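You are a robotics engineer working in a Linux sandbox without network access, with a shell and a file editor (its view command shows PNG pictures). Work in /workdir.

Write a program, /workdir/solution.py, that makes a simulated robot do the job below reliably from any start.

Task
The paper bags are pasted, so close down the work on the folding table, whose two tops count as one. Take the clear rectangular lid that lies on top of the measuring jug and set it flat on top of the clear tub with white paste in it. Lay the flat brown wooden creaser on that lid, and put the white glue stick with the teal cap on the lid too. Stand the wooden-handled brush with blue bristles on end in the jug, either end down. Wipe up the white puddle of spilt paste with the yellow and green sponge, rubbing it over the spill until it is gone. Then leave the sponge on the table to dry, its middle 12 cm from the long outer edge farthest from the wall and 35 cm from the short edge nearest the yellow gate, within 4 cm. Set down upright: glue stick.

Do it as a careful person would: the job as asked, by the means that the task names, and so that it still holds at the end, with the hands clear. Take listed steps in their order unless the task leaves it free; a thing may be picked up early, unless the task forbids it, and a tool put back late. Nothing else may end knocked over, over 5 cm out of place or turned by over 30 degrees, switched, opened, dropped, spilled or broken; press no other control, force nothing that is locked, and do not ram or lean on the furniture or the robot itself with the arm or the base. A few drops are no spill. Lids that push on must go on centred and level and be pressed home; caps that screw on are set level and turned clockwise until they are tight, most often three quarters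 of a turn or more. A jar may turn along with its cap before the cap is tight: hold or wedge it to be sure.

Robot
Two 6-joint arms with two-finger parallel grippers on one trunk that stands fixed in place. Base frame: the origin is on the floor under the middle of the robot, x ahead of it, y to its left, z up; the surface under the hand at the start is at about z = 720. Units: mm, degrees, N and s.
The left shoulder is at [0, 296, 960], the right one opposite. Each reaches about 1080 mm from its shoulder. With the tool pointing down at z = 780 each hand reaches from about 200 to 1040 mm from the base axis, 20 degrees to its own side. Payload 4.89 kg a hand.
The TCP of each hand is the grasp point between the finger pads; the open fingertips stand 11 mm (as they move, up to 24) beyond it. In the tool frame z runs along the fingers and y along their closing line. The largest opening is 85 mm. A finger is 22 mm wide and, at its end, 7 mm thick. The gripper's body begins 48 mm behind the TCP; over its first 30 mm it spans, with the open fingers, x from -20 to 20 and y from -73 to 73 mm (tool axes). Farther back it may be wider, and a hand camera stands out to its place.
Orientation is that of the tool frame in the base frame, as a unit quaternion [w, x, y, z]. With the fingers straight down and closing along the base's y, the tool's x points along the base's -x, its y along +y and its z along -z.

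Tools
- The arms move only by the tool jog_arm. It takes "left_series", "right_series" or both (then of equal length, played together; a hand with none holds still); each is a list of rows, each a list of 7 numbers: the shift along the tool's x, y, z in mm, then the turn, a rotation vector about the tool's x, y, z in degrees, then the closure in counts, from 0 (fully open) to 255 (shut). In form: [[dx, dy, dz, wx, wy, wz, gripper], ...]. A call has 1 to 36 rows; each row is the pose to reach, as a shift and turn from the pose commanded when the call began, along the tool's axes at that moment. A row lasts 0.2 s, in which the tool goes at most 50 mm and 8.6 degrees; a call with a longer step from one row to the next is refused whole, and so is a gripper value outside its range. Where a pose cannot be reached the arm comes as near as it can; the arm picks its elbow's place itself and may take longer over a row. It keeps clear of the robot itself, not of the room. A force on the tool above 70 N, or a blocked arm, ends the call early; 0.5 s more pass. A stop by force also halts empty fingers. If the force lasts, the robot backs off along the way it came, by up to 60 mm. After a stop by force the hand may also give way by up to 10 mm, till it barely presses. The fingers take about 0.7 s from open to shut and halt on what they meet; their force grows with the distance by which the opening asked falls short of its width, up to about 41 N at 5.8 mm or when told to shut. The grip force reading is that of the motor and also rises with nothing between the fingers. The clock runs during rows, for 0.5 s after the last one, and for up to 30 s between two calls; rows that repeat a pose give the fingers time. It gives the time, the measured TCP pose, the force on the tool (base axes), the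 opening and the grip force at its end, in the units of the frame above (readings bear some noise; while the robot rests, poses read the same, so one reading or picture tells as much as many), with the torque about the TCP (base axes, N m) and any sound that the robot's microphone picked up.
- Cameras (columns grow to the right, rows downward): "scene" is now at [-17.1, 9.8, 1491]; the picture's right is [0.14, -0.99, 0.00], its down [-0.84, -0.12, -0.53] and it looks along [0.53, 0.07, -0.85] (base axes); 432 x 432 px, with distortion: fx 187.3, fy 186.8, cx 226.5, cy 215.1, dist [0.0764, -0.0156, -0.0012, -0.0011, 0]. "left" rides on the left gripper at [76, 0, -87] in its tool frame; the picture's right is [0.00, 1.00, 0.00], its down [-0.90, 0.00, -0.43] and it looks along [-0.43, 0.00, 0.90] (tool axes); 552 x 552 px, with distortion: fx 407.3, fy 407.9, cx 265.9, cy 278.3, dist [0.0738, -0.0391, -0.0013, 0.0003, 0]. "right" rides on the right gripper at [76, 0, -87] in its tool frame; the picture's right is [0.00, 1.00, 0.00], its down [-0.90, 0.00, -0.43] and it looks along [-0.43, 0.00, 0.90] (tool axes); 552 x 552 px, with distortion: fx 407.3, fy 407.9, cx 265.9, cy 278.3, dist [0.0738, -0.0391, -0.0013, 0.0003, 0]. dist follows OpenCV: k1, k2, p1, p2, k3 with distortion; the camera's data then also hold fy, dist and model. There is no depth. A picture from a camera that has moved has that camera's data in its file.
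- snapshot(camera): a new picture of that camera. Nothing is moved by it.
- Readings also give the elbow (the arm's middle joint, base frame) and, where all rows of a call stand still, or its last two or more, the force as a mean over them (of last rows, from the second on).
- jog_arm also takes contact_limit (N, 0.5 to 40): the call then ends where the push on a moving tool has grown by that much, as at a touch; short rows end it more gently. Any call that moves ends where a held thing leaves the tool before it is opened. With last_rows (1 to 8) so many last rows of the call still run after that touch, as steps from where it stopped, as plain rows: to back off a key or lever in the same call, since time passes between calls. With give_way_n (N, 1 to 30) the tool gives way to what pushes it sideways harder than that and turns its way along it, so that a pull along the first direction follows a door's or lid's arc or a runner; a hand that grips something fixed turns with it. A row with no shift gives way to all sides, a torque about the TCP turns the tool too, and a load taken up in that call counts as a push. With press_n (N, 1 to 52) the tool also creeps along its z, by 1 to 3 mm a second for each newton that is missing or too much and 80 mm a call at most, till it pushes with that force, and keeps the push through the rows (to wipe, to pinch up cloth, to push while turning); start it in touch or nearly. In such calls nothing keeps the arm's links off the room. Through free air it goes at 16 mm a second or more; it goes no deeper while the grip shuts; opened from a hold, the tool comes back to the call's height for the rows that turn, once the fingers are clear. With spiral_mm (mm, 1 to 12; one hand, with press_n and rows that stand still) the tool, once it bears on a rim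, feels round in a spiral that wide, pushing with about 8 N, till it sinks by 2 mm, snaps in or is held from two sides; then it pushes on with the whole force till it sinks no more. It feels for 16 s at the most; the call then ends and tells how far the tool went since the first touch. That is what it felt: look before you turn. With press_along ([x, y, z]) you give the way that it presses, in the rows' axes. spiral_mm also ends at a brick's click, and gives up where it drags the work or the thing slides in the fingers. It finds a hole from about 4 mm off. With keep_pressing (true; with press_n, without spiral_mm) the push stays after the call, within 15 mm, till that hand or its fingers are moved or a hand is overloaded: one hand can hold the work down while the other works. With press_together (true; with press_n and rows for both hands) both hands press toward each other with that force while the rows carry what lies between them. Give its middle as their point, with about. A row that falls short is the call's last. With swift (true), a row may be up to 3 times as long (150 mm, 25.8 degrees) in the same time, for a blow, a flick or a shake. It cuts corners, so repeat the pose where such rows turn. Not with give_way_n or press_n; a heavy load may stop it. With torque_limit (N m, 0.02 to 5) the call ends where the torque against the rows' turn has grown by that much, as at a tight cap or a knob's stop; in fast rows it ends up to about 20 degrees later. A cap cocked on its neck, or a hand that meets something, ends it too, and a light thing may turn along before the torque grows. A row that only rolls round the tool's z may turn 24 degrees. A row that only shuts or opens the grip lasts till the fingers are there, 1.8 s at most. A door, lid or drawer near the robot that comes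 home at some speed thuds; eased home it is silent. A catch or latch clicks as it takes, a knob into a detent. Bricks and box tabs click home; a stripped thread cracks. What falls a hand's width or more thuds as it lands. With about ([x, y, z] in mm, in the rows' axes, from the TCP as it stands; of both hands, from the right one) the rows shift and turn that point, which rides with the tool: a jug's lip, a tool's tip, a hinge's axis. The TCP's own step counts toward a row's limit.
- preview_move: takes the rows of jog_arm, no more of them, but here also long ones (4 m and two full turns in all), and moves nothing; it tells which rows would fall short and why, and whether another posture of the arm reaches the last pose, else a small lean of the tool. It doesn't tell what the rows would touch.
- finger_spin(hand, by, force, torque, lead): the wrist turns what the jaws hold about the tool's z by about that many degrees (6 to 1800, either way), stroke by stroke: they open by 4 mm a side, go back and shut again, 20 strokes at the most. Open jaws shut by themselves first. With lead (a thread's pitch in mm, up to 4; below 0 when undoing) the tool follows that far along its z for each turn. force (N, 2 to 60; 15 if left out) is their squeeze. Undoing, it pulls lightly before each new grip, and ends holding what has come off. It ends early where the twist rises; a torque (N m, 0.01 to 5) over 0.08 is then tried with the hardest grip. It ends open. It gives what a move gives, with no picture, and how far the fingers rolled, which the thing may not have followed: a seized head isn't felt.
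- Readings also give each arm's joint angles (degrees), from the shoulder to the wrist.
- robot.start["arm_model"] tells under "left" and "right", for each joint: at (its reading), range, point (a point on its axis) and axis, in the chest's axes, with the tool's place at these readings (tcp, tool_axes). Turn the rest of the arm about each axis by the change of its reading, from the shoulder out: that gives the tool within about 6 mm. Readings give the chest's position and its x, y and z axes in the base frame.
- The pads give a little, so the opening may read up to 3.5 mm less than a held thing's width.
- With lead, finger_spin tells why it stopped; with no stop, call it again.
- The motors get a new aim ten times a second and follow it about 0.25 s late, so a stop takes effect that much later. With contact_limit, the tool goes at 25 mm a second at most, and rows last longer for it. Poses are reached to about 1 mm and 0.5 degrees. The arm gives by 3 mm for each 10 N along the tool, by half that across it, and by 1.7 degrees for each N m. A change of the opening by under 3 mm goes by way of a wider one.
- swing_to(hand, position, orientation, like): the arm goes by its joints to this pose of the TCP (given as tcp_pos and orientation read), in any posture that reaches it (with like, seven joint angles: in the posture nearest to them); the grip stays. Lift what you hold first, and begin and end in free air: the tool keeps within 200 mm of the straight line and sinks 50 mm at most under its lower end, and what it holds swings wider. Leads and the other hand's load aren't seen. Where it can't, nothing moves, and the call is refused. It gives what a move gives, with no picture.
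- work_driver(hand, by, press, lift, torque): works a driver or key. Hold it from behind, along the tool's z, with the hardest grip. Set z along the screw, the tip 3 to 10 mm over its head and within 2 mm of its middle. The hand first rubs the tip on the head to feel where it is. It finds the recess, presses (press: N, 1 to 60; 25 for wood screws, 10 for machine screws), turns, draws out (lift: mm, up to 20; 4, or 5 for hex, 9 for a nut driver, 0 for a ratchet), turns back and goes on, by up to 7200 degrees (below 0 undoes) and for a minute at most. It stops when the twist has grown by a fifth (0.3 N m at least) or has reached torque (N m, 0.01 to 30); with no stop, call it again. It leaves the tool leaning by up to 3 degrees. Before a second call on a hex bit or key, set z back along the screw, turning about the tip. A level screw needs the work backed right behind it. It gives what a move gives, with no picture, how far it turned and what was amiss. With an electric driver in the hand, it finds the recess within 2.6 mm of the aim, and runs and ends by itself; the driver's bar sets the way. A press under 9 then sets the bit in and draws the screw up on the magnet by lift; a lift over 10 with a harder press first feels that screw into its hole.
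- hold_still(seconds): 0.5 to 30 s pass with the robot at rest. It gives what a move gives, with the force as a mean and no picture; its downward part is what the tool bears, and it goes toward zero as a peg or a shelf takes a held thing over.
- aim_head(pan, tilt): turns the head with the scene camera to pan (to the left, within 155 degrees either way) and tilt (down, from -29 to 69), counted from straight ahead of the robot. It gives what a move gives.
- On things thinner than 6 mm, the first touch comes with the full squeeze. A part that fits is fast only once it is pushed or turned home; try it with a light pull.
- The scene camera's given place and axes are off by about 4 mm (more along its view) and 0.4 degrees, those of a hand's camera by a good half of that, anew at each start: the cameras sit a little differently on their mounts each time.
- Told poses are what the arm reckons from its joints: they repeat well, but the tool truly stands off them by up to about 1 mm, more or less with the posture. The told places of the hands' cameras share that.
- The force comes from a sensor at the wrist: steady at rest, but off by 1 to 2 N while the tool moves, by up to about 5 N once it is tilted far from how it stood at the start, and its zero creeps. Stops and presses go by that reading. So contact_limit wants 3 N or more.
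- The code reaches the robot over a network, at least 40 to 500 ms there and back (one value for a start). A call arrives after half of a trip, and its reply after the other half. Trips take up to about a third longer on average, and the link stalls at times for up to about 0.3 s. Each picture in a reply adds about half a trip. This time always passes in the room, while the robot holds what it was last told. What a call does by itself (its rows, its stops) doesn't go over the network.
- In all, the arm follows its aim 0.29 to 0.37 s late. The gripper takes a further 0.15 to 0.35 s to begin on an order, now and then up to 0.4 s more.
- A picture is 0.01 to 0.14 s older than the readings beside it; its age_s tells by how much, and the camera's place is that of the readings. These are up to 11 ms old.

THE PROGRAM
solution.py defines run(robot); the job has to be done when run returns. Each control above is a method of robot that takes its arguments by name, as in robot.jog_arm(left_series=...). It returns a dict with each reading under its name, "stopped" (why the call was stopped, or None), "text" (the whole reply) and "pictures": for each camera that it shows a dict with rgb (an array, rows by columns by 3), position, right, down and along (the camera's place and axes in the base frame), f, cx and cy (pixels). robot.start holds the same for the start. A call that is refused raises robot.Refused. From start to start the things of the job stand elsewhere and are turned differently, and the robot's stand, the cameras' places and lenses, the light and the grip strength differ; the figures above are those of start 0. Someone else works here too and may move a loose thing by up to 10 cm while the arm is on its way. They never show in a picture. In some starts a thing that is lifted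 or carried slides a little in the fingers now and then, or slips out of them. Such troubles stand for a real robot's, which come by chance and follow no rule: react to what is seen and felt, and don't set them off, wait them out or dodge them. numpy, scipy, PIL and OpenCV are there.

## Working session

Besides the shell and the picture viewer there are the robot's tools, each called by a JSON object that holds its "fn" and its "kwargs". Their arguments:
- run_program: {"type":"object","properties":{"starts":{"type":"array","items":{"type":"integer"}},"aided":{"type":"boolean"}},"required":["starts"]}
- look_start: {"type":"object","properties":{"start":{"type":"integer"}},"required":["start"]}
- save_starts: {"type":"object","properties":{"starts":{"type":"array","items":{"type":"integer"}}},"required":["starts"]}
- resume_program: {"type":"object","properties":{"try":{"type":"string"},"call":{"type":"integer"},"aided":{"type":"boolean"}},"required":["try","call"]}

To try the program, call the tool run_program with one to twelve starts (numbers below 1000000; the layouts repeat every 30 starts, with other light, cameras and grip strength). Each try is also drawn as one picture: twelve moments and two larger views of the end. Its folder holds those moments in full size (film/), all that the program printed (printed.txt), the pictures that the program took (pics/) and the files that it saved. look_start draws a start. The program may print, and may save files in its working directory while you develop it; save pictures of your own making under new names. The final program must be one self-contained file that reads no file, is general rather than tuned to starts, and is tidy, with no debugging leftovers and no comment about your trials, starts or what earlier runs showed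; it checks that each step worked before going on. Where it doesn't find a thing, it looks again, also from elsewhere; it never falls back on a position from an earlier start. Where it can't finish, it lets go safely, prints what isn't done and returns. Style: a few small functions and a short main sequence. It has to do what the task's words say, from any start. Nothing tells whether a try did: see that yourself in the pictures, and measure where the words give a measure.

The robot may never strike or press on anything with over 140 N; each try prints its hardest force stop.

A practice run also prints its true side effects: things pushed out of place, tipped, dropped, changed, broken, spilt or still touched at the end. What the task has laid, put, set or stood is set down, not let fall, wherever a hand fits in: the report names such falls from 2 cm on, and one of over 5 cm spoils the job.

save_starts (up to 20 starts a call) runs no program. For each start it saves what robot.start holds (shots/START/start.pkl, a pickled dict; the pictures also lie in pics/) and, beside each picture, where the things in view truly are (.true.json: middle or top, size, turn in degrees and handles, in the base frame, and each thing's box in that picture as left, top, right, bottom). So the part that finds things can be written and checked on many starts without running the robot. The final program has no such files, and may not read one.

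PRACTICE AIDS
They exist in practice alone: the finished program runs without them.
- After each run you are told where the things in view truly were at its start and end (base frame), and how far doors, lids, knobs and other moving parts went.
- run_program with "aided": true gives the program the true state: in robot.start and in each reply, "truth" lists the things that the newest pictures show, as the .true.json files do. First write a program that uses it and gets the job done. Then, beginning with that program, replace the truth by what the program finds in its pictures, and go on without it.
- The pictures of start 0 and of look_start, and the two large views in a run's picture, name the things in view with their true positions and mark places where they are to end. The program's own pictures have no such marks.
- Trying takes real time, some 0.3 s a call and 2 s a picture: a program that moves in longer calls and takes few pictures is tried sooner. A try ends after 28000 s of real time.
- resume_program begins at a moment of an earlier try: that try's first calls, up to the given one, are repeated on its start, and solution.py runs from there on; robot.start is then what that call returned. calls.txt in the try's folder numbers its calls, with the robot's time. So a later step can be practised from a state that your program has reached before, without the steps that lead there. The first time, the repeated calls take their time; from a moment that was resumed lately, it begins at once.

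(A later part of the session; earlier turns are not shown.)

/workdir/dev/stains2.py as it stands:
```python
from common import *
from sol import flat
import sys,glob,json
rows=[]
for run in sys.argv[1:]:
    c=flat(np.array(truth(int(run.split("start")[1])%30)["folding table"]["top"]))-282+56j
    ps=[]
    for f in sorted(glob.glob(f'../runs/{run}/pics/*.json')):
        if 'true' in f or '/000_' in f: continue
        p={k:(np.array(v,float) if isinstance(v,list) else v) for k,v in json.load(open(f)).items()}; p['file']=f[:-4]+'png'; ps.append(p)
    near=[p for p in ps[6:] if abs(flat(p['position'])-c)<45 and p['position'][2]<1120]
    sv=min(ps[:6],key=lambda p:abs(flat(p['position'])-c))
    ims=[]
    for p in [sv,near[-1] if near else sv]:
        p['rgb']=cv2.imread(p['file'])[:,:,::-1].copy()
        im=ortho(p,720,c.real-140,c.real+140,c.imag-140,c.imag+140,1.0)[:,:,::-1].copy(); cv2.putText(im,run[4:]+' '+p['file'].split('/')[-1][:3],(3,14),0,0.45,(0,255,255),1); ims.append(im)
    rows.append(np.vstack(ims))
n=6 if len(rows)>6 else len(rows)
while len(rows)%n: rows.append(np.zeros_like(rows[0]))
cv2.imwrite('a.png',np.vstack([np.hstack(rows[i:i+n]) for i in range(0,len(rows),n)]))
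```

View /workdir/dev/a.png

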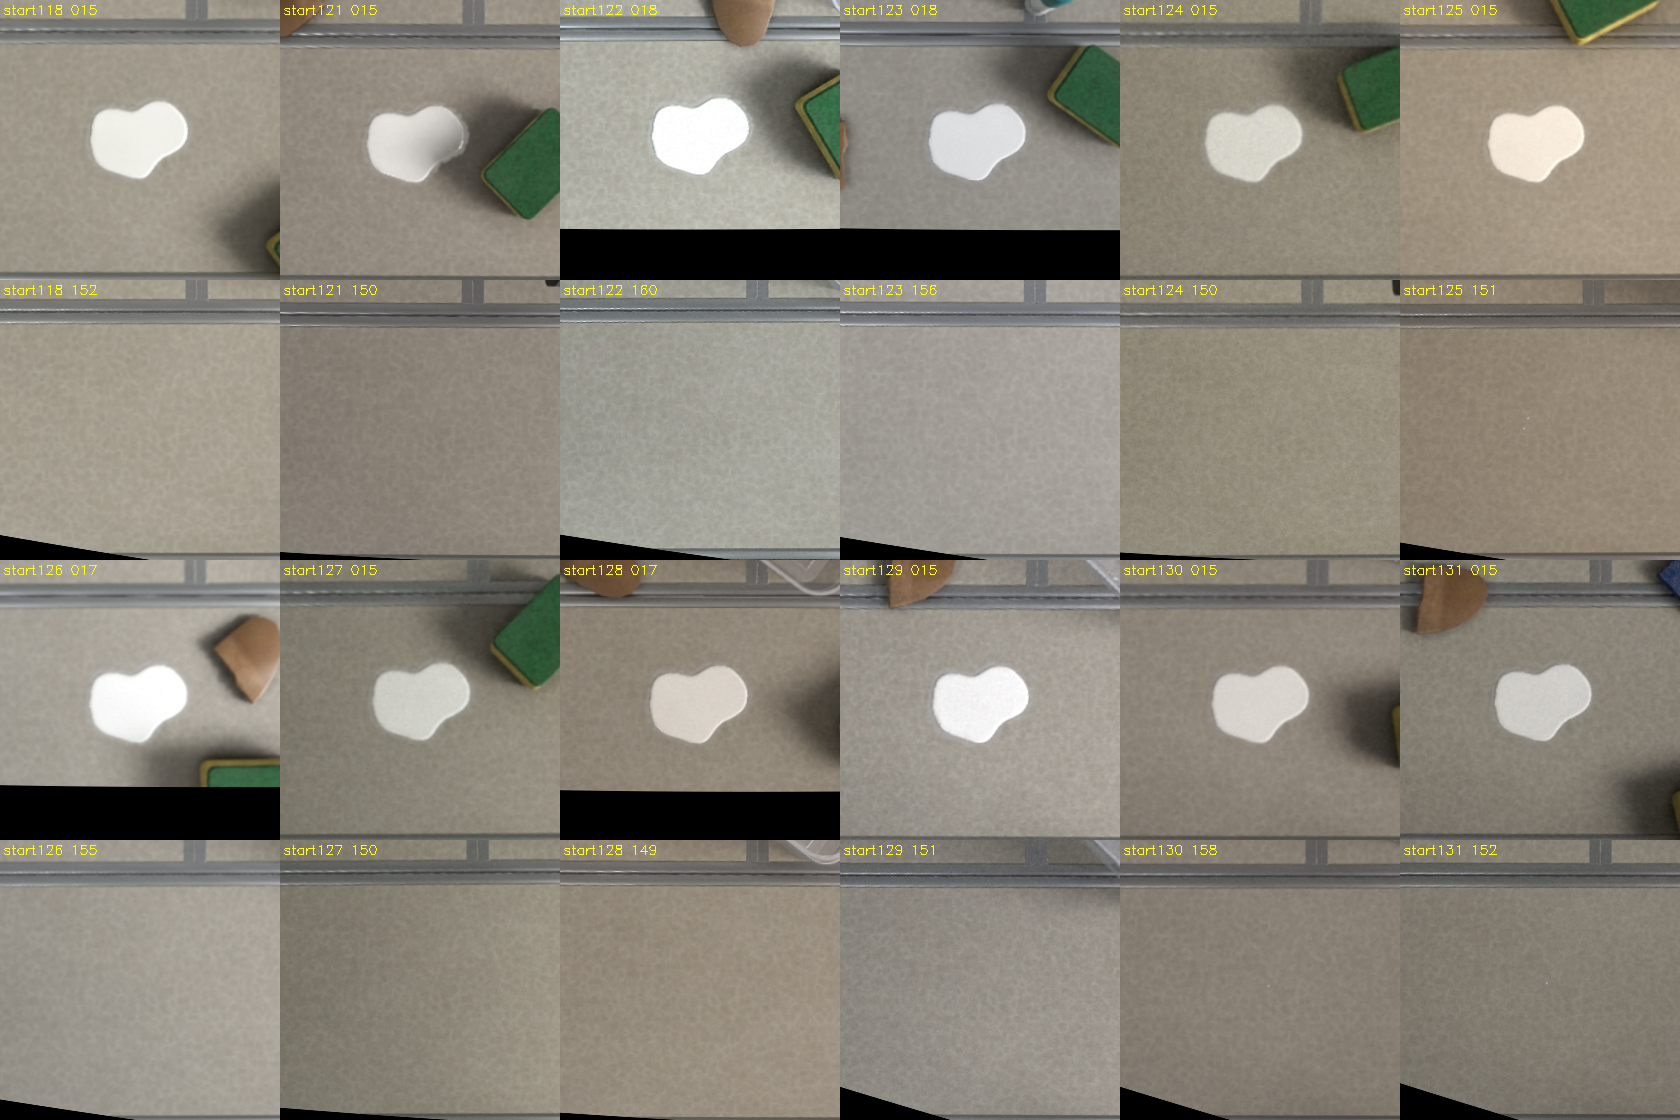

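{"fn": "run_program", "kwargs": {"starts": [132,133,134,135,136,137,138,139,140,141,142,143]}}

```text
start 132: the program ran to its end; ended at 446 s after 154 calls; force stops 0; side effects: none; picture: runs/046_start132/film.png
truly, at the start (base frame, mm): tub lid middle [641.0, -220.0, 868.0], turned -92.0 degrees; paste tub middle [753.0, 47.0, 747.0], turned 122.0 degrees; wooden creaser middle [658.0, 258.0, 724.0], turned -18.0 degrees; glue stick middle [812.0, 231.0, 768.0], turned -68.0 degrees; paste brush middle [503.0, -307.0, 726.0], turned 76.0 degrees; measuring jug middle [640.0, -235.0, 792.0], turned -92.0 degrees; sponge middle [435.0, 115.0, 736.0]; folding table top [811.0, 200.0, 720.0], turned -90.0 degrees
truly, at the end (base frame, mm): tub lid middle [750.0, 47.0, 777.0], turned -58.0 degrees; paste tub middle [753.0, 47.0, 747.0], turned 122.0 degrees; wooden creaser middle [730.0, 72.0, 781.0], turned -36.0 degrees; glue stick middle [767.0, 15.0, 825.0], turned -132.0 degrees; paste brush middle [677.0, -219.0, 823.0], turned 179.0 degrees; measuring jug middle [641.0, -235.0, 792.0], turned -92.0 degrees; sponge middle [509.0, -47.0, 736.0]; folding table top [811.0, 200.0, 720.0], turned -90.0 degrees
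Trying again: the lid slipped out of the fingers

start 133: the program ran to its end; ended at 366 s after 131 calls; force stops 0; side effects: none; picture: runs/046_start133/film.png
truly, at the start (base frame, mm): tub lid middle [617.0, -299.0, 868.0], turned -90.0 degrees; paste tub middle [720.0, 10.0, 747.0], turned -90.0 degrees; wooden creaser middle [644.0, 385.0, 724.0], turned 171.0 degrees; glue stick middle [941.0, 427.0, 768.0], turned -24.0 degrees; paste brush middle [466.0, -149.0, 726.0], turned 54.0 degrees; measuring jug middle [617.0, -314.0, 792.0], turned -90.0 degrees; sponge middle [584.0, 17.0, 736.0]; folding table top [811.0, 150.0, 720.0], turned -90.0 degrees
truly, at the end (base frame, mm): tub lid middle [719.0, 11.0, 777.0], turned -90.0 degrees; paste tub middle [720.0, 10.0, 747.0], turned -90.0 degrees; wooden creaser middle [724.0, 37.0, 781.0], turned 142.0 degrees; glue stick middle [694.0, -46.0, 825.0], turned -84.0 degrees; paste brush middle [652.0, -298.0, 823.0], turned 179.0 degrees; measuring jug middle [617.0, -314.0, 792.0], turned -90.0 degrees; sponge middle [506.0, -100.0, 736.0]; folding table top [811.0, 150.0, 720.0], turned -90.0 degrees

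start 134: the program ran to its end; ended at 373 s after 133 calls; force stops 0; side effects: none; picture: runs/046_start134/film.png
truly, at the start (base frame, mm): tub lid middle [676.0, -425.0, 868.0], turned 91.0 degrees; paste tub middle [735.0, -57.0, 747.0], turned -132.0 degrees; wooden creaser middle [621.0, 304.0, 724.0], turned 124.0 degrees; glue stick middle [866.0, 318.0, 768.0], turned 72.0 degrees; paste brush middle [514.0, -236.0, 726.0], turned 48.0 degrees; measuring jug middle [676.0, -410.0, 792.0], turned 91.0 degrees; sponge middle [489.0, -30.0, 736.0]; folding table top [861.0, 100.0, 720.0], turned -90.0 degrees
truly, at the end (base frame, mm): tub lid middle [736.0, -59.0, 777.0], turned 47.0 degrees; paste tub middle [735.0, -57.0, 747.0], turned -132.0 degrees; wooden creaser middle [753.0, -41.0, 781.0], turned 131.0 degrees; glue stick middle [684.0, -86.0, 825.0], turned -61.0 degrees; paste brush middle [709.0, -432.0, 822.0], turned 166.0 degrees; measuring jug middle [675.0, -410.0, 792.0], turned 91.0 degrees; sponge middle [552.0, -149.0, 736.0]; folding table top [861.0, 100.0, 720.0], turned -90.0 degrees

start 135: the program ran to its end; ended at 385 s after 131 calls; force stops 0; side effects: none; picture: runs/046_start135/film.png
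truly, at the start (base frame, mm): tub lid middle [648.0, -187.0, 868.0], turned -68.0 degrees; paste tub middle [750.0, 92.0, 747.0], turned -76.0 degrees; wooden creaser middle [635.0, 329.0, 724.0], turned -100.0 degrees; glue stick middle [674.0, 225.0, 768.0], turned -99.0 degrees; paste brush middle [483.0, -266.0, 726.0], turned -111.0 degrees; measuring jug middle [653.0, -201.0, 792.0], turned -68.0 degrees; sponge middle [572.0, 92.0, 736.0]; folding table top [811.0, 150.0, 720.0], turned -90.0 degrees
truly, at the end (base frame, mm): tub lid middle [753.0, 93.0, 777.0], turned 104.0 degrees; paste tub middle [750.0, 92.0, 747.0], turned -76.0 degrees; wooden creaser middle [751.0, 66.0, 781.0], turned -53.0 degrees; glue stick middle [712.0, 137.0, 825.0], turned -24.0 degrees; paste brush middle [680.0, -184.0, 823.0], turned 1.0 degrees; measuring jug middle [652.0, -201.0, 792.0], turned -68.0 degrees; sponge middle [509.0, -99.0, 736.0]; folding table top [811.0, 150.0, 720.0], turned -90.0 degrees

start 136: the program ran to its end; ended at 366 s after 130 calls; force stops 0; side effects: none; picture: runs/046_start136/film.png
truly, at the start (base frame, mm): tub lid middle [692.0, -332.0, 868.0], turned 176.0 degrees; paste tub middle [793.0, 40.0, 747.0], turned -158.0 degrees; wooden creaser middle [625.0, 391.0, 724.0], turned -77.0 degrees; glue stick middle [863.0, 259.0, 768.0], turned -88.0 degrees; paste brush middle [472.0, -8.0, 726.0], turned 92.0 degrees; measuring jug middle [677.0, -331.0, 792.0], turned 176.0 degrees; sponge middle [578.0, 19.0, 736.0]; folding table top [861.0, 150.0, 720.0], turned -90.0 degrees
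truly, at the end (base frame, mm): tub lid middle [794.0, 38.0, 777.0], turned -158.0 degrees; paste tub middle [793.0, 40.0, 747.0], turned -158.0 degrees; wooden creaser middle [768.0, 30.0, 781.0], turned -73.0 degrees; glue stick middle [834.0, 81.0, 825.0], turned -96.0 degrees; paste brush middle [735.0, -342.0, 825.0], turned 165.0 degrees; measuring jug middle [677.0, -331.0, 792.0], turned 176.0 degrees; sponge middle [555.0, -97.0, 736.0]; folding table top [861.0, 150.0, 720.0], turned -90.0 degrees

start 137: the program ran to its end; ended at 387 s after 133 calls; force stops 0; side effects: none; picture: runs/046_start137/film.png
truly, at the start (base frame, mm): tub lid middle [528.0, -370.0, 868.0], turned -165.0 degrees; paste tub middle [767.0, -9.0, 747.0], turned -103.0 degrees; wooden creaser middle [877.0, 228.0, 724.0], turned -80.0 degrees; glue stick middle [961.0, 261.0, 768.0], turned -85.0 degrees; paste brush middle [463.0, -174.0, 726.0], turned -95.0 degrees; measuring jug middle [514.0, -374.0, 792.0], turned -165.0 degrees; sponge middle [518.0, 40.0, 736.0]; folding table top [811.0, 100.0, 720.0], turned -90.0 degrees
truly, at the end (base frame, mm): tub lid middle [766.0, -9.0, 777.0], turned -103.0 degrees; paste tub middle [767.0, -9.0, 747.0], turned -103.0 degrees; wooden creaser middle [772.0, 20.0, 781.0], turned -76.0 degrees; glue stick middle [761.0, -46.0, 825.0], turned 173.0 degrees; paste brush middle [554.0, -345.0, 823.0], turned -137.0 degrees; measuring jug middle [514.0, -375.0, 792.0], turned -165.0 degrees; sponge middle [506.0, -150.0, 736.0]; folding table top [811.0, 100.0, 720.0], turned -90.0 degrees

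start 138: the program ran to its end; ended at 393 s after 137 calls; force stops 0; side effects: none; picture: runs/046_start138/film.png
truly, at the start (base frame, mm): tub lid middle [494.0, -374.0, 868.0], turned -160.0 degrees; paste tub middle [642.0, -14.0, 747.0], turned 101.0 degrees; wooden creaser middle [710.0, 227.0, 724.0], turned 122.0 degrees; glue stick middle [670.0, 343.0, 768.0], turned 167.0 degrees; paste brush middle [357.0, -19.0, 726.0], turned 93.0 degrees; measuring jug middle [480.0, -379.0, 792.0], turned -160.0 degrees; sponge middle [462.0, -62.0, 736.0]; folding table top [761.0, 150.0, 720.0], turned -90.0 degrees
truly, at the end (base frame, mm): tub lid middle [641.0, -13.0, 777.0], turned -79.0 degrees; paste tub middle [642.0, -14.0, 747.0], turned 101.0 degrees; wooden creaser middle [635.0, 12.0, 781.0], turned 123.0 degrees; glue stick middle [678.0, -66.0, 825.0], turned 119.0 degrees; paste brush middle [521.0, -404.0, 825.0], turned 134.0 degrees; measuring jug middle [480.0, -380.0, 792.0], turned -160.0 degrees; sponge middle [454.0, -101.0, 736.0]; folding table top [761.0, 150.0, 720.0], turned -90.0 degrees

start 139: the program ran to its end; ended at 390 s after 131 calls; force stops 0; side effects: none; picture: runs/046_start139/film.png
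truly, at the start (base frame, mm): tub lid middle [651.0, -345.0, 868.0], turned -99.0 degrees; paste tub middle [647.0, 17.0, 747.0], turned 90.0 degrees; wooden creaser middle [582.0, 336.0, 724.0], turned 7.0 degrees; glue stick middle [961.0, 264.0, 768.0], turned -71.0 degrees; paste brush middle [414.0, -67.0, 726.0], turned -77.0 degrees; measuring jug middle [649.0, -359.0, 792.0], turned -99.0 degrees; sponge middle [581.0, -139.0, 736.0]; folding table top [811.0, 100.0, 720.0], turned -90.0 degrees
truly, at the end (base frame, mm): tub lid middle [646.0, 18.0, 777.0], turned -90.0 degrees; paste tub middle [647.0, 17.0, 747.0], turned 90.0 degrees; wooden creaser middle [641.0, 47.0, 781.0], turned -67.0 degrees; glue stick middle [647.0, -16.0, 825.0], turned -72.0 degrees; paste brush middle [687.0, -345.0, 823.0], turned 178.0 degrees; measuring jug middle [649.0, -360.0, 792.0], turned -98.0 degrees; sponge middle [509.0, -151.0, 736.0]; folding table top [811.0, 100.0, 720.0], turned -90.0 degrees

start 140: the program ran to its end; ended at 404 s after 130 calls; force stops 0; side effects: none; picture: runs/046_start140/film.png
truly, at the start (base frame, mm): tub lid middle [636.0, -346.0, 868.0], turned -62.0 degrees; paste tub middle [667.0, 25.0, 747.0], turned -119.0 degrees; wooden creaser middle [660.0, 295.0, 724.0], turned 4.0 degrees; glue stick middle [885.0, 235.0, 768.0], turned -81.0 degrees; paste brush middle [434.0, -245.0, 726.0], turned 107.0 degrees; measuring jug middle [643.0, -359.0, 792.0], turned -62.0 degrees; sponge middle [468.0, -5.0, 736.0]; folding table top [811.0, 150.0, 720.0], turned -90.0 degrees
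truly, at the end (base frame, mm): tub lid middle [668.0, 25.0, 777.0], turned -119.0 degrees; paste tub middle [667.0, 25.0, 747.0], turned -119.0 degrees; wooden creaser middle [654.0, 2.0, 781.0], turned -66.0 degrees; glue stick middle [672.0, 83.0, 825.0], turned -41.0 degrees; paste brush middle [677.0, -356.0, 825.0], turned 165.0 degrees; measuring jug middle [644.0, -358.0, 792.0], turned -62.0 degrees; sponge middle [506.0, -97.0, 736.0]; folding table top [811.0, 150.0, 720.0], turned -90.0 degrees

start 141: the program ran to its end; ended at 452 s after 159 calls; force stops 0; side effects: none; picture: runs/046_start141/film.png
truly, at the start (base frame, mm): tub lid middle [542.0, -351.0, 868.0], turned 76.0 degrees; paste tub middle [689.0, -29.0, 747.0], turned -97.0 degrees; wooden creaser middle [833.0, 290.0, 724.0], turned -129.0 degrees; glue stick middle [624.0, 385.0, 768.0], turned -73.0 degrees; paste brush middle [370.0, -291.0, 726.0], turned 70.0 degrees; measuring jug middle [546.0, -337.0, 792.0], turned 76.0 degrees; sponge middle [366.0, 89.0, 736.0]; folding table top [761.0, 150.0, 720.0], turned -90.0 degrees
truly, at the end (base frame, mm): tub lid middle [689.0, -29.0, 777.0], turned 83.0 degrees; paste tub middle [689.0, -29.0, 747.0], turned -97.0 degrees; wooden creaser middle [699.0, -5.0, 781.0], turned 135.0 degrees; glue stick middle [659.0, -86.0, 825.0], turned -140.0 degrees; paste brush middle [576.0, -361.0, 823.0], turned 165.0 degrees; measuring jug middle [545.0, -337.0, 792.0], turned 76.0 degrees; sponge middle [454.0, -94.0, 736.0]; folding table top [761.0, 150.0, 720.0], turned -90.0 degrees
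Trying again: the brush slipped out of the fingers
Trying again: the fingers missed the brush

start 142: the program ran to its end; ended at 380 s after 131 calls; force stops 0; side effects: none; picture: runs/046_start142/film.png
truly, at the start (base frame, mm): tub lid middle [543.0, -356.0, 868.0], turned -92.0 degrees; paste tub middle [668.0, 52.0, 747.0], turned 11.0 degrees; wooden creaser middle [683.0, 240.0, 724.0], turned 141.0 degrees; glue stick middle [760.0, 327.0, 768.0], turned 98.0 degrees; paste brush middle [533.0, -143.0, 726.0], turned -32.0 degrees; measuring jug middle [543.0, -371.0, 792.0], turned -92.0 degrees; sponge middle [432.0, 64.0, 736.0]; folding table top [811.0, 150.0, 720.0], turned -90.0 degrees
truly, at the end (base frame, mm): tub lid middle [671.0, 52.0, 777.0], turned -169.0 degrees; paste tub middle [668.0, 52.0, 747.0], turned 11.0 degrees; wooden creaser middle [702.0, 54.0, 781.0], turned 124.0 degrees; glue stick middle [612.0, 66.0, 825.0], turned 19.0 degrees; paste brush middle [578.0, -365.0, 823.0], turned 163.0 degrees; measuring jug middle [542.0, -371.0, 792.0], turned -92.0 degrees; sponge middle [511.0, -101.0, 736.0]; folding table top [811.0, 150.0, 720.0], turned -90.0 degrees

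start 143: the program ran to its end; ended at 390 s after 147 calls; force stops 0; side effects: none; picture: runs/046_start143/film.png
truly, at the start (base frame, mm): tub lid middle [681.0, -366.0, 868.0], turned 123.0 degrees; paste tub middle [725.0, -82.0, 747.0], turned 164.0 degrees; wooden creaser middle [970.0, 248.0, 724.0], turned -103.0 degrees; glue stick middle [700.0, 344.0, 768.0], turned -138.0 degrees; paste brush middle [509.0, -308.0, 726.0], turned -92.0 degrees; measuring jug middle [673.0, -354.0, 792.0], turned 123.0 degrees; sponge middle [572.0, 54.0, 736.0]; folding table top [861.0, 100.0, 720.0], turned -90.0 degrees
truly, at the end (base frame, mm): tub lid middle [724.0, -81.0, 777.0], turned 164.0 degrees; paste tub middle [725.0, -82.0, 747.0], turned 164.0 degrees; wooden creaser middle [704.0, -74.0, 781.0], turned 159.0 degrees; glue stick middle [781.0, -74.0, 825.0], turned -123.0 degrees; paste brush middle [680.0, -367.0, 827.0], turned 0.0 degrees; measuring jug middle [673.0, -354.0, 792.0], turned 123.0 degrees; sponge middle [554.0, -150.0, 736.0]; folding table top [861.0, 100.0, 720.0], turned -90.0 degrees
Trying again: the fingers missed the brush
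```

```bash
cd /workdir/dev; python stains2.py $(ls -d ../runs/046_start* | sed 's#../runs/##'); cp a.png b.png; cat pp.py; cd ..; for s in 141 143; do echo == $s; cut -c1-110 runs/046_start$s/calls.txt | sed -n 75,125p; done
```

```text
import sys,cv2,glob,numpy as np
cols,size=int(sys.argv[1]),int(sys.argv[2]); ims=[]
for a in sys.argv[3:]:
    run,idx=a.split(':')
    for i in idx.split(','):
        f=sorted(glob.glob(f'/workdir/runs/{run}/pics/{int(i):03d}_*.png'))[0]
        im=cv2.resize(cv2.imread(f),(size,size),interpolation=cv2.INTER_AREA); cv2.putText(im,f"{run[4:]} {i}",(4,16),0,0.5,(0,255,255),1); ims.append(im)
while len(ims)%cols: ims.append(np.zeros_like(ims[0]))
cv2.imwrite('/workdir/dev/a.png',np.vstack([np.hstack(ims[i:i+cols]) for i in range(0,len(ims),cols)]))
== 141
75 205.2 s jog_arm
76 205.5 s snapshot
77 210.8 s jog_arm
78 216.3 s jog_arm
79 216.5 s snapshot
80 220.9 s jog_arm
81 222.2 s jog_arm
82 224.2 s jog_arm
83 227.2 s jog_arm
84 229.3 s jog_arm
85 230.9 s jog_arm
86 234.9 s jog_arm
87 235.1 s snapshot
88 237.9 s jog_arm
89 238.1 s snapshot
90 243.7 s jog_arm
91 249.3 s jog_arm
92 249.6 s snapshot
93 252.8 s jog_arm
94 254.2 s jog_arm
95 255.9 s jog_arm
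96 260.6 s jog_arm
97 260.9 s snapshot
98 263.8 s jog_arm
99 264.0 s snapshot
100 266.1 s jog_arm
101 266.4 s snapshot
102 272.4 s jog_arm
103 277.9 s jog_arm
104 278.1 s snapshot
105 282.5 s jog_arm
106 283.8 s jog_arm
107 285.8 s jog_arm
108 292.4 s jog_arm
109 292.7 s snapshot
110 297.4 s jog_arm
111 306.1 s jog_arm
112 308.6 s jog_arm
113 310.9 s jog_arm
114 312.5 s jog_arm
115 315.2 s jog_arm
116 315.4 s snapshot
117 317.9 s jog_arm
118 318.3 s snapshot
119 321.0 s jog_arm
120 323.9 s jog_arm
121 324.1 s snapshot
122 326.8 s jog_arm
123 327.1 s snapshot
124 330.5 s jog_arm
125 335.6 s jog_arm
== 143
75 193.4 s jog_arm
76 193.5 s snapshot
77 196.0 s jog_arm
78 196.1 s snapshot
79 201.7 s jog_arm
80 206.9 s jog_arm
81 207.0 s snapshot
82 211.2 s jog_arm
83 212.3 s jog_arm
84 214.2 s jog_arm
85 215.8 s jog_arm
86 217.3 s jog_arm
87 222.0 s jog_arm
88 222.1 s snapshot
89 224.7 s jog_arm
90 224.7 s snapshot
91 226.7 s jog_arm
92 226.8 s snapshot
93 232.9 s jog_arm
94 238.2 s jog_arm
95 238.2 s snapshot
96 242.3 s jog_arm
97 243.4 s jog_arm
98 245.1 s jog_arm
99 247.0 s jog_arm
100 253.0 s jog_arm
101 253.1 s snapshot
102 257.4 s jog_arm
103 265.7 s jog_arm
104 266.8 s jog_arm
105 268.5 s jog_arm
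106 269.8 s jog_arm
107 273.7 s jog_arm
108 273.7 s snapshot
109 275.9 s jog_arm
110 275.9 s snapshot
111 278.9 s jog_arm
112 282.0 s jog_arm
113 282.0 s snapshot
114 284.0 s jog_arm
115 284.1 s snapshot
116 286.7 s jog_arm
117 291.7 s jog_arm
118 291.7 s snapshot
119 295.4 s jog_arm
120 297.1 s jog_arm
121 302.6 s jog_arm
122 305.1 s jog_arm
123 313.0 s jog_arm
124 320.9 s jog_arm
125 326.6 s jog_arm
```

View /workdir/dev/b.png

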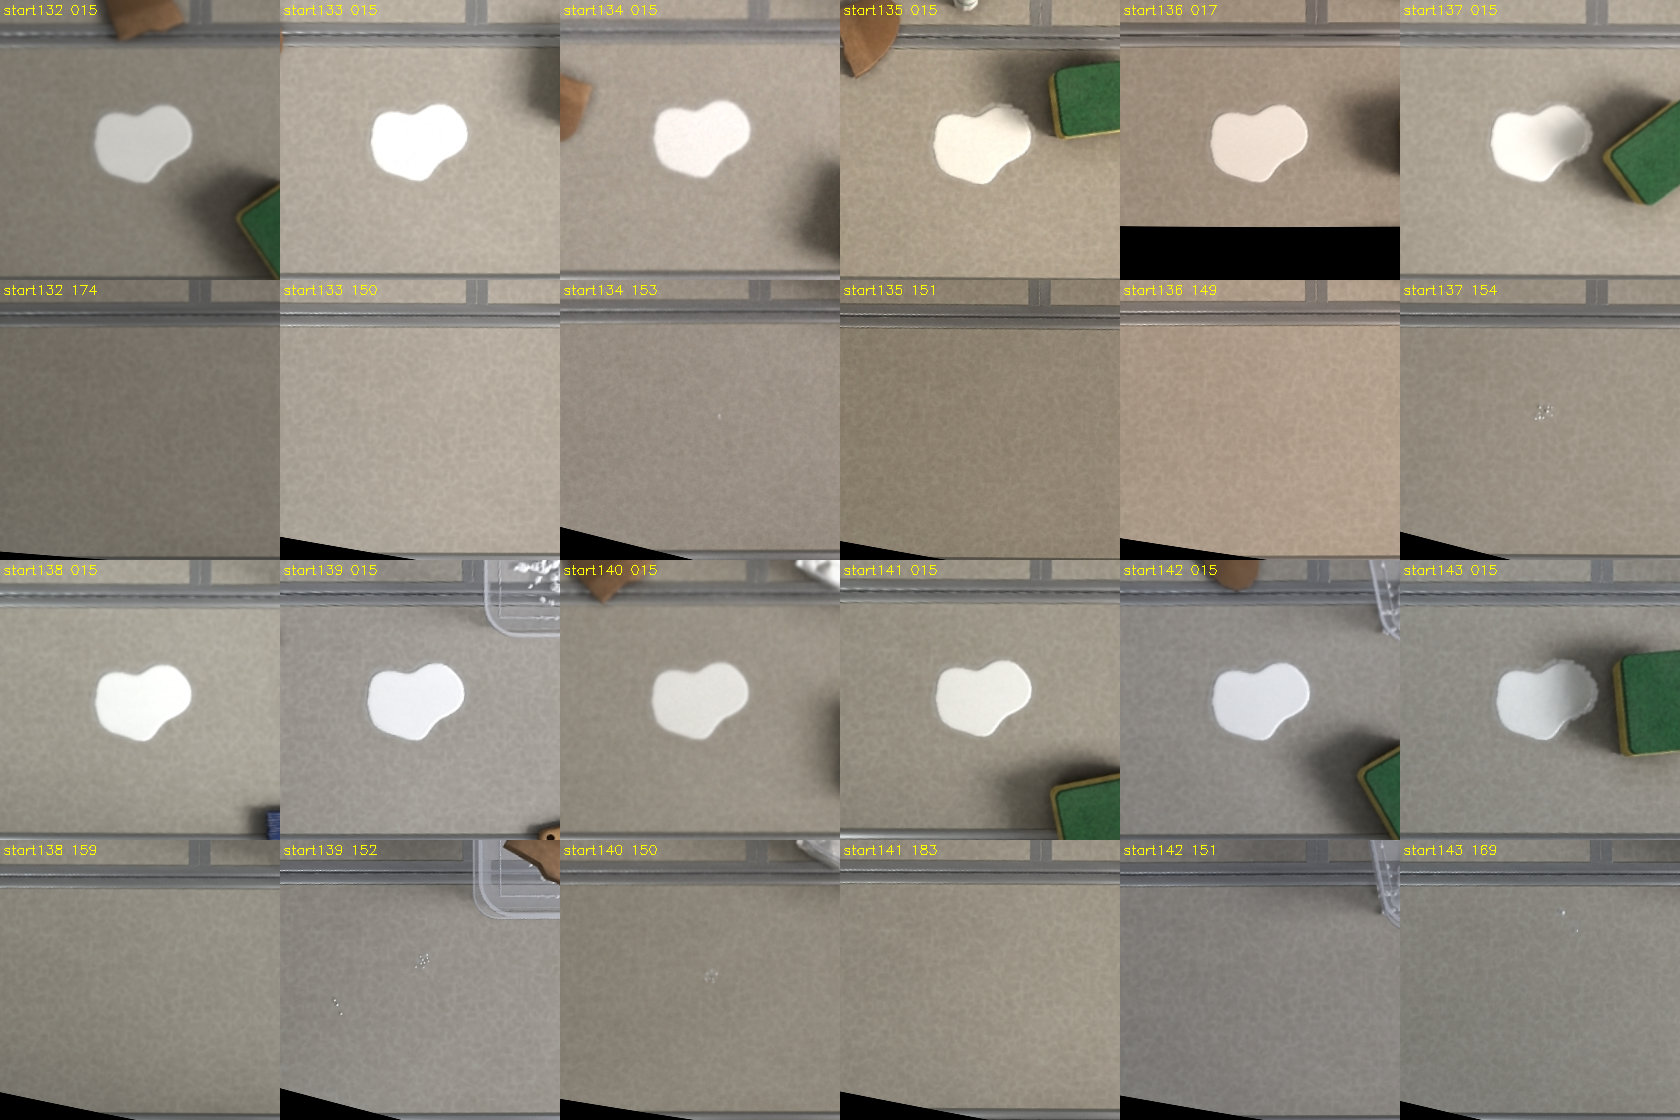

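```bash
cd /workdir; for s in 132 141 143; do ls runs/046_start$s/pics | grep png | tr '\n' ' '; echo; grep -c . runs/046_start$s/calls.txt; done; grep snapshot runs/046_start141/calls.txt | awk '{print $1}' | tr '\n' ' '; echo;  grep snapshot runs/046_start143/calls.txt | awk '{print $1}' | tr '\n' ' '; echo; grep snapshot runs/046_start132/calls.txt | awk '{print $1}' | tr '\n' ' '
```

```text
000_left.png 000_right.png 000_scene.png 003_right.png 006_right.png 008_right.png 011_right.png 015_left.png 017_left.png 021_right.png 024_right.png 028_right.png 031_right.png 033_right.png 037_right.png 049_left.png 052_left.png 055_left.png 057_left.png 061_left.png 063_left.png 064_left.png 068_left.png 076_left.png 082_left.png 083_left.png 085_left.png 089_left.png 095_left.png 100_left.png 101_left.png 104_left.png 107_left.png 112_left.png 118_left.png 121_right.png 124_right.png 127_right.png 133_right.png 141_right.png 143_right.png 147_left.png 149_left.png 152_left.png 174_left.png 176_left.png 178_left.png 179_left.png 183_right.png 185_right.png 
154
000_left.png 000_right.png 000_scene.png 003_right.png 006_right.png 009_right.png 011_right.png 015_left.png 018_left.png 022_right.png 025_right.png 029_right.png 032_right.png 034_right.png 038_right.png 045_right.png 052_right.png 053_right.png 057_left.png 061_left.png 068_left.png 074_left.png 075_left.png 077_left.png 081_left.png 086_left.png 092_left.png 096_right.png 098_right.png 102_right.png 112_right.png 114_right.png 118_right.png 123_right.png 126_right.png 128_right.png 132_right.png 137_right.png 146_right.png 148_right.png 151_left.png 154_left.png 157_left.png 159_left.png 183_left.png 185_left.png 188_left.png 189_left.png 192_right.png 194_right.png 
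159
000_left.png 000_right.png 000_scene.png 003_right.png 006_right.png 008_right.png 011_right.png 015_left.png 017_left.png 021_right.png 024_right.png 028_right.png 031_right.png 033_right.png 037_right.png 044_right.png 050_right.png 051_right.png 056_left.png 060_left.png 067_left.png 074_right.png 075_right.png 079_left.png 083_left.png 088_left.png 095_right.png 097_right.png 100_right.png 104_right.png 112_right.png 114_right.png 116_right.png 120_right.png 127_right.png 135_right.png 137_right.png 141_left.png 143_left.png 146_left.png 169_left.png 172_right.png 174_right.png 175_right.png 177_right.png 179_right.png 
147
3 5 7 9 12 14 17 19 22 24 26 29 34 39 40 43 46 51 56 57 59 62 66 71 74 76 79 87 89 92 97 99 101 104 109 116 118 121 123 126 128 148 150 152 153 156 158 
3 5 7 9 12 14 17 19 22 24 26 29 34 39 40 43 46 51 57 58 61 64 68 74 76 78 81 88 90 92 95 101 108 110 113 115 118 136 139 141 142 144 146 
3 5 7 9 12 14 17 19 22 24 26 29 38 40 42 44 47 49 50 53 59 64 65 67 70 75 80 81 83 86 90 95 98 100 103 108 115 117 120 122 125 143 145 147 148 151 153 
```

```bash
cd /workdir/dev; python pp.py 6 300 046_start141:098,102,114,118,126,132 046_start143:100,104,112,116,120,127 046_start132:037,049,052,055,057,061
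```

```text
(no output)
```

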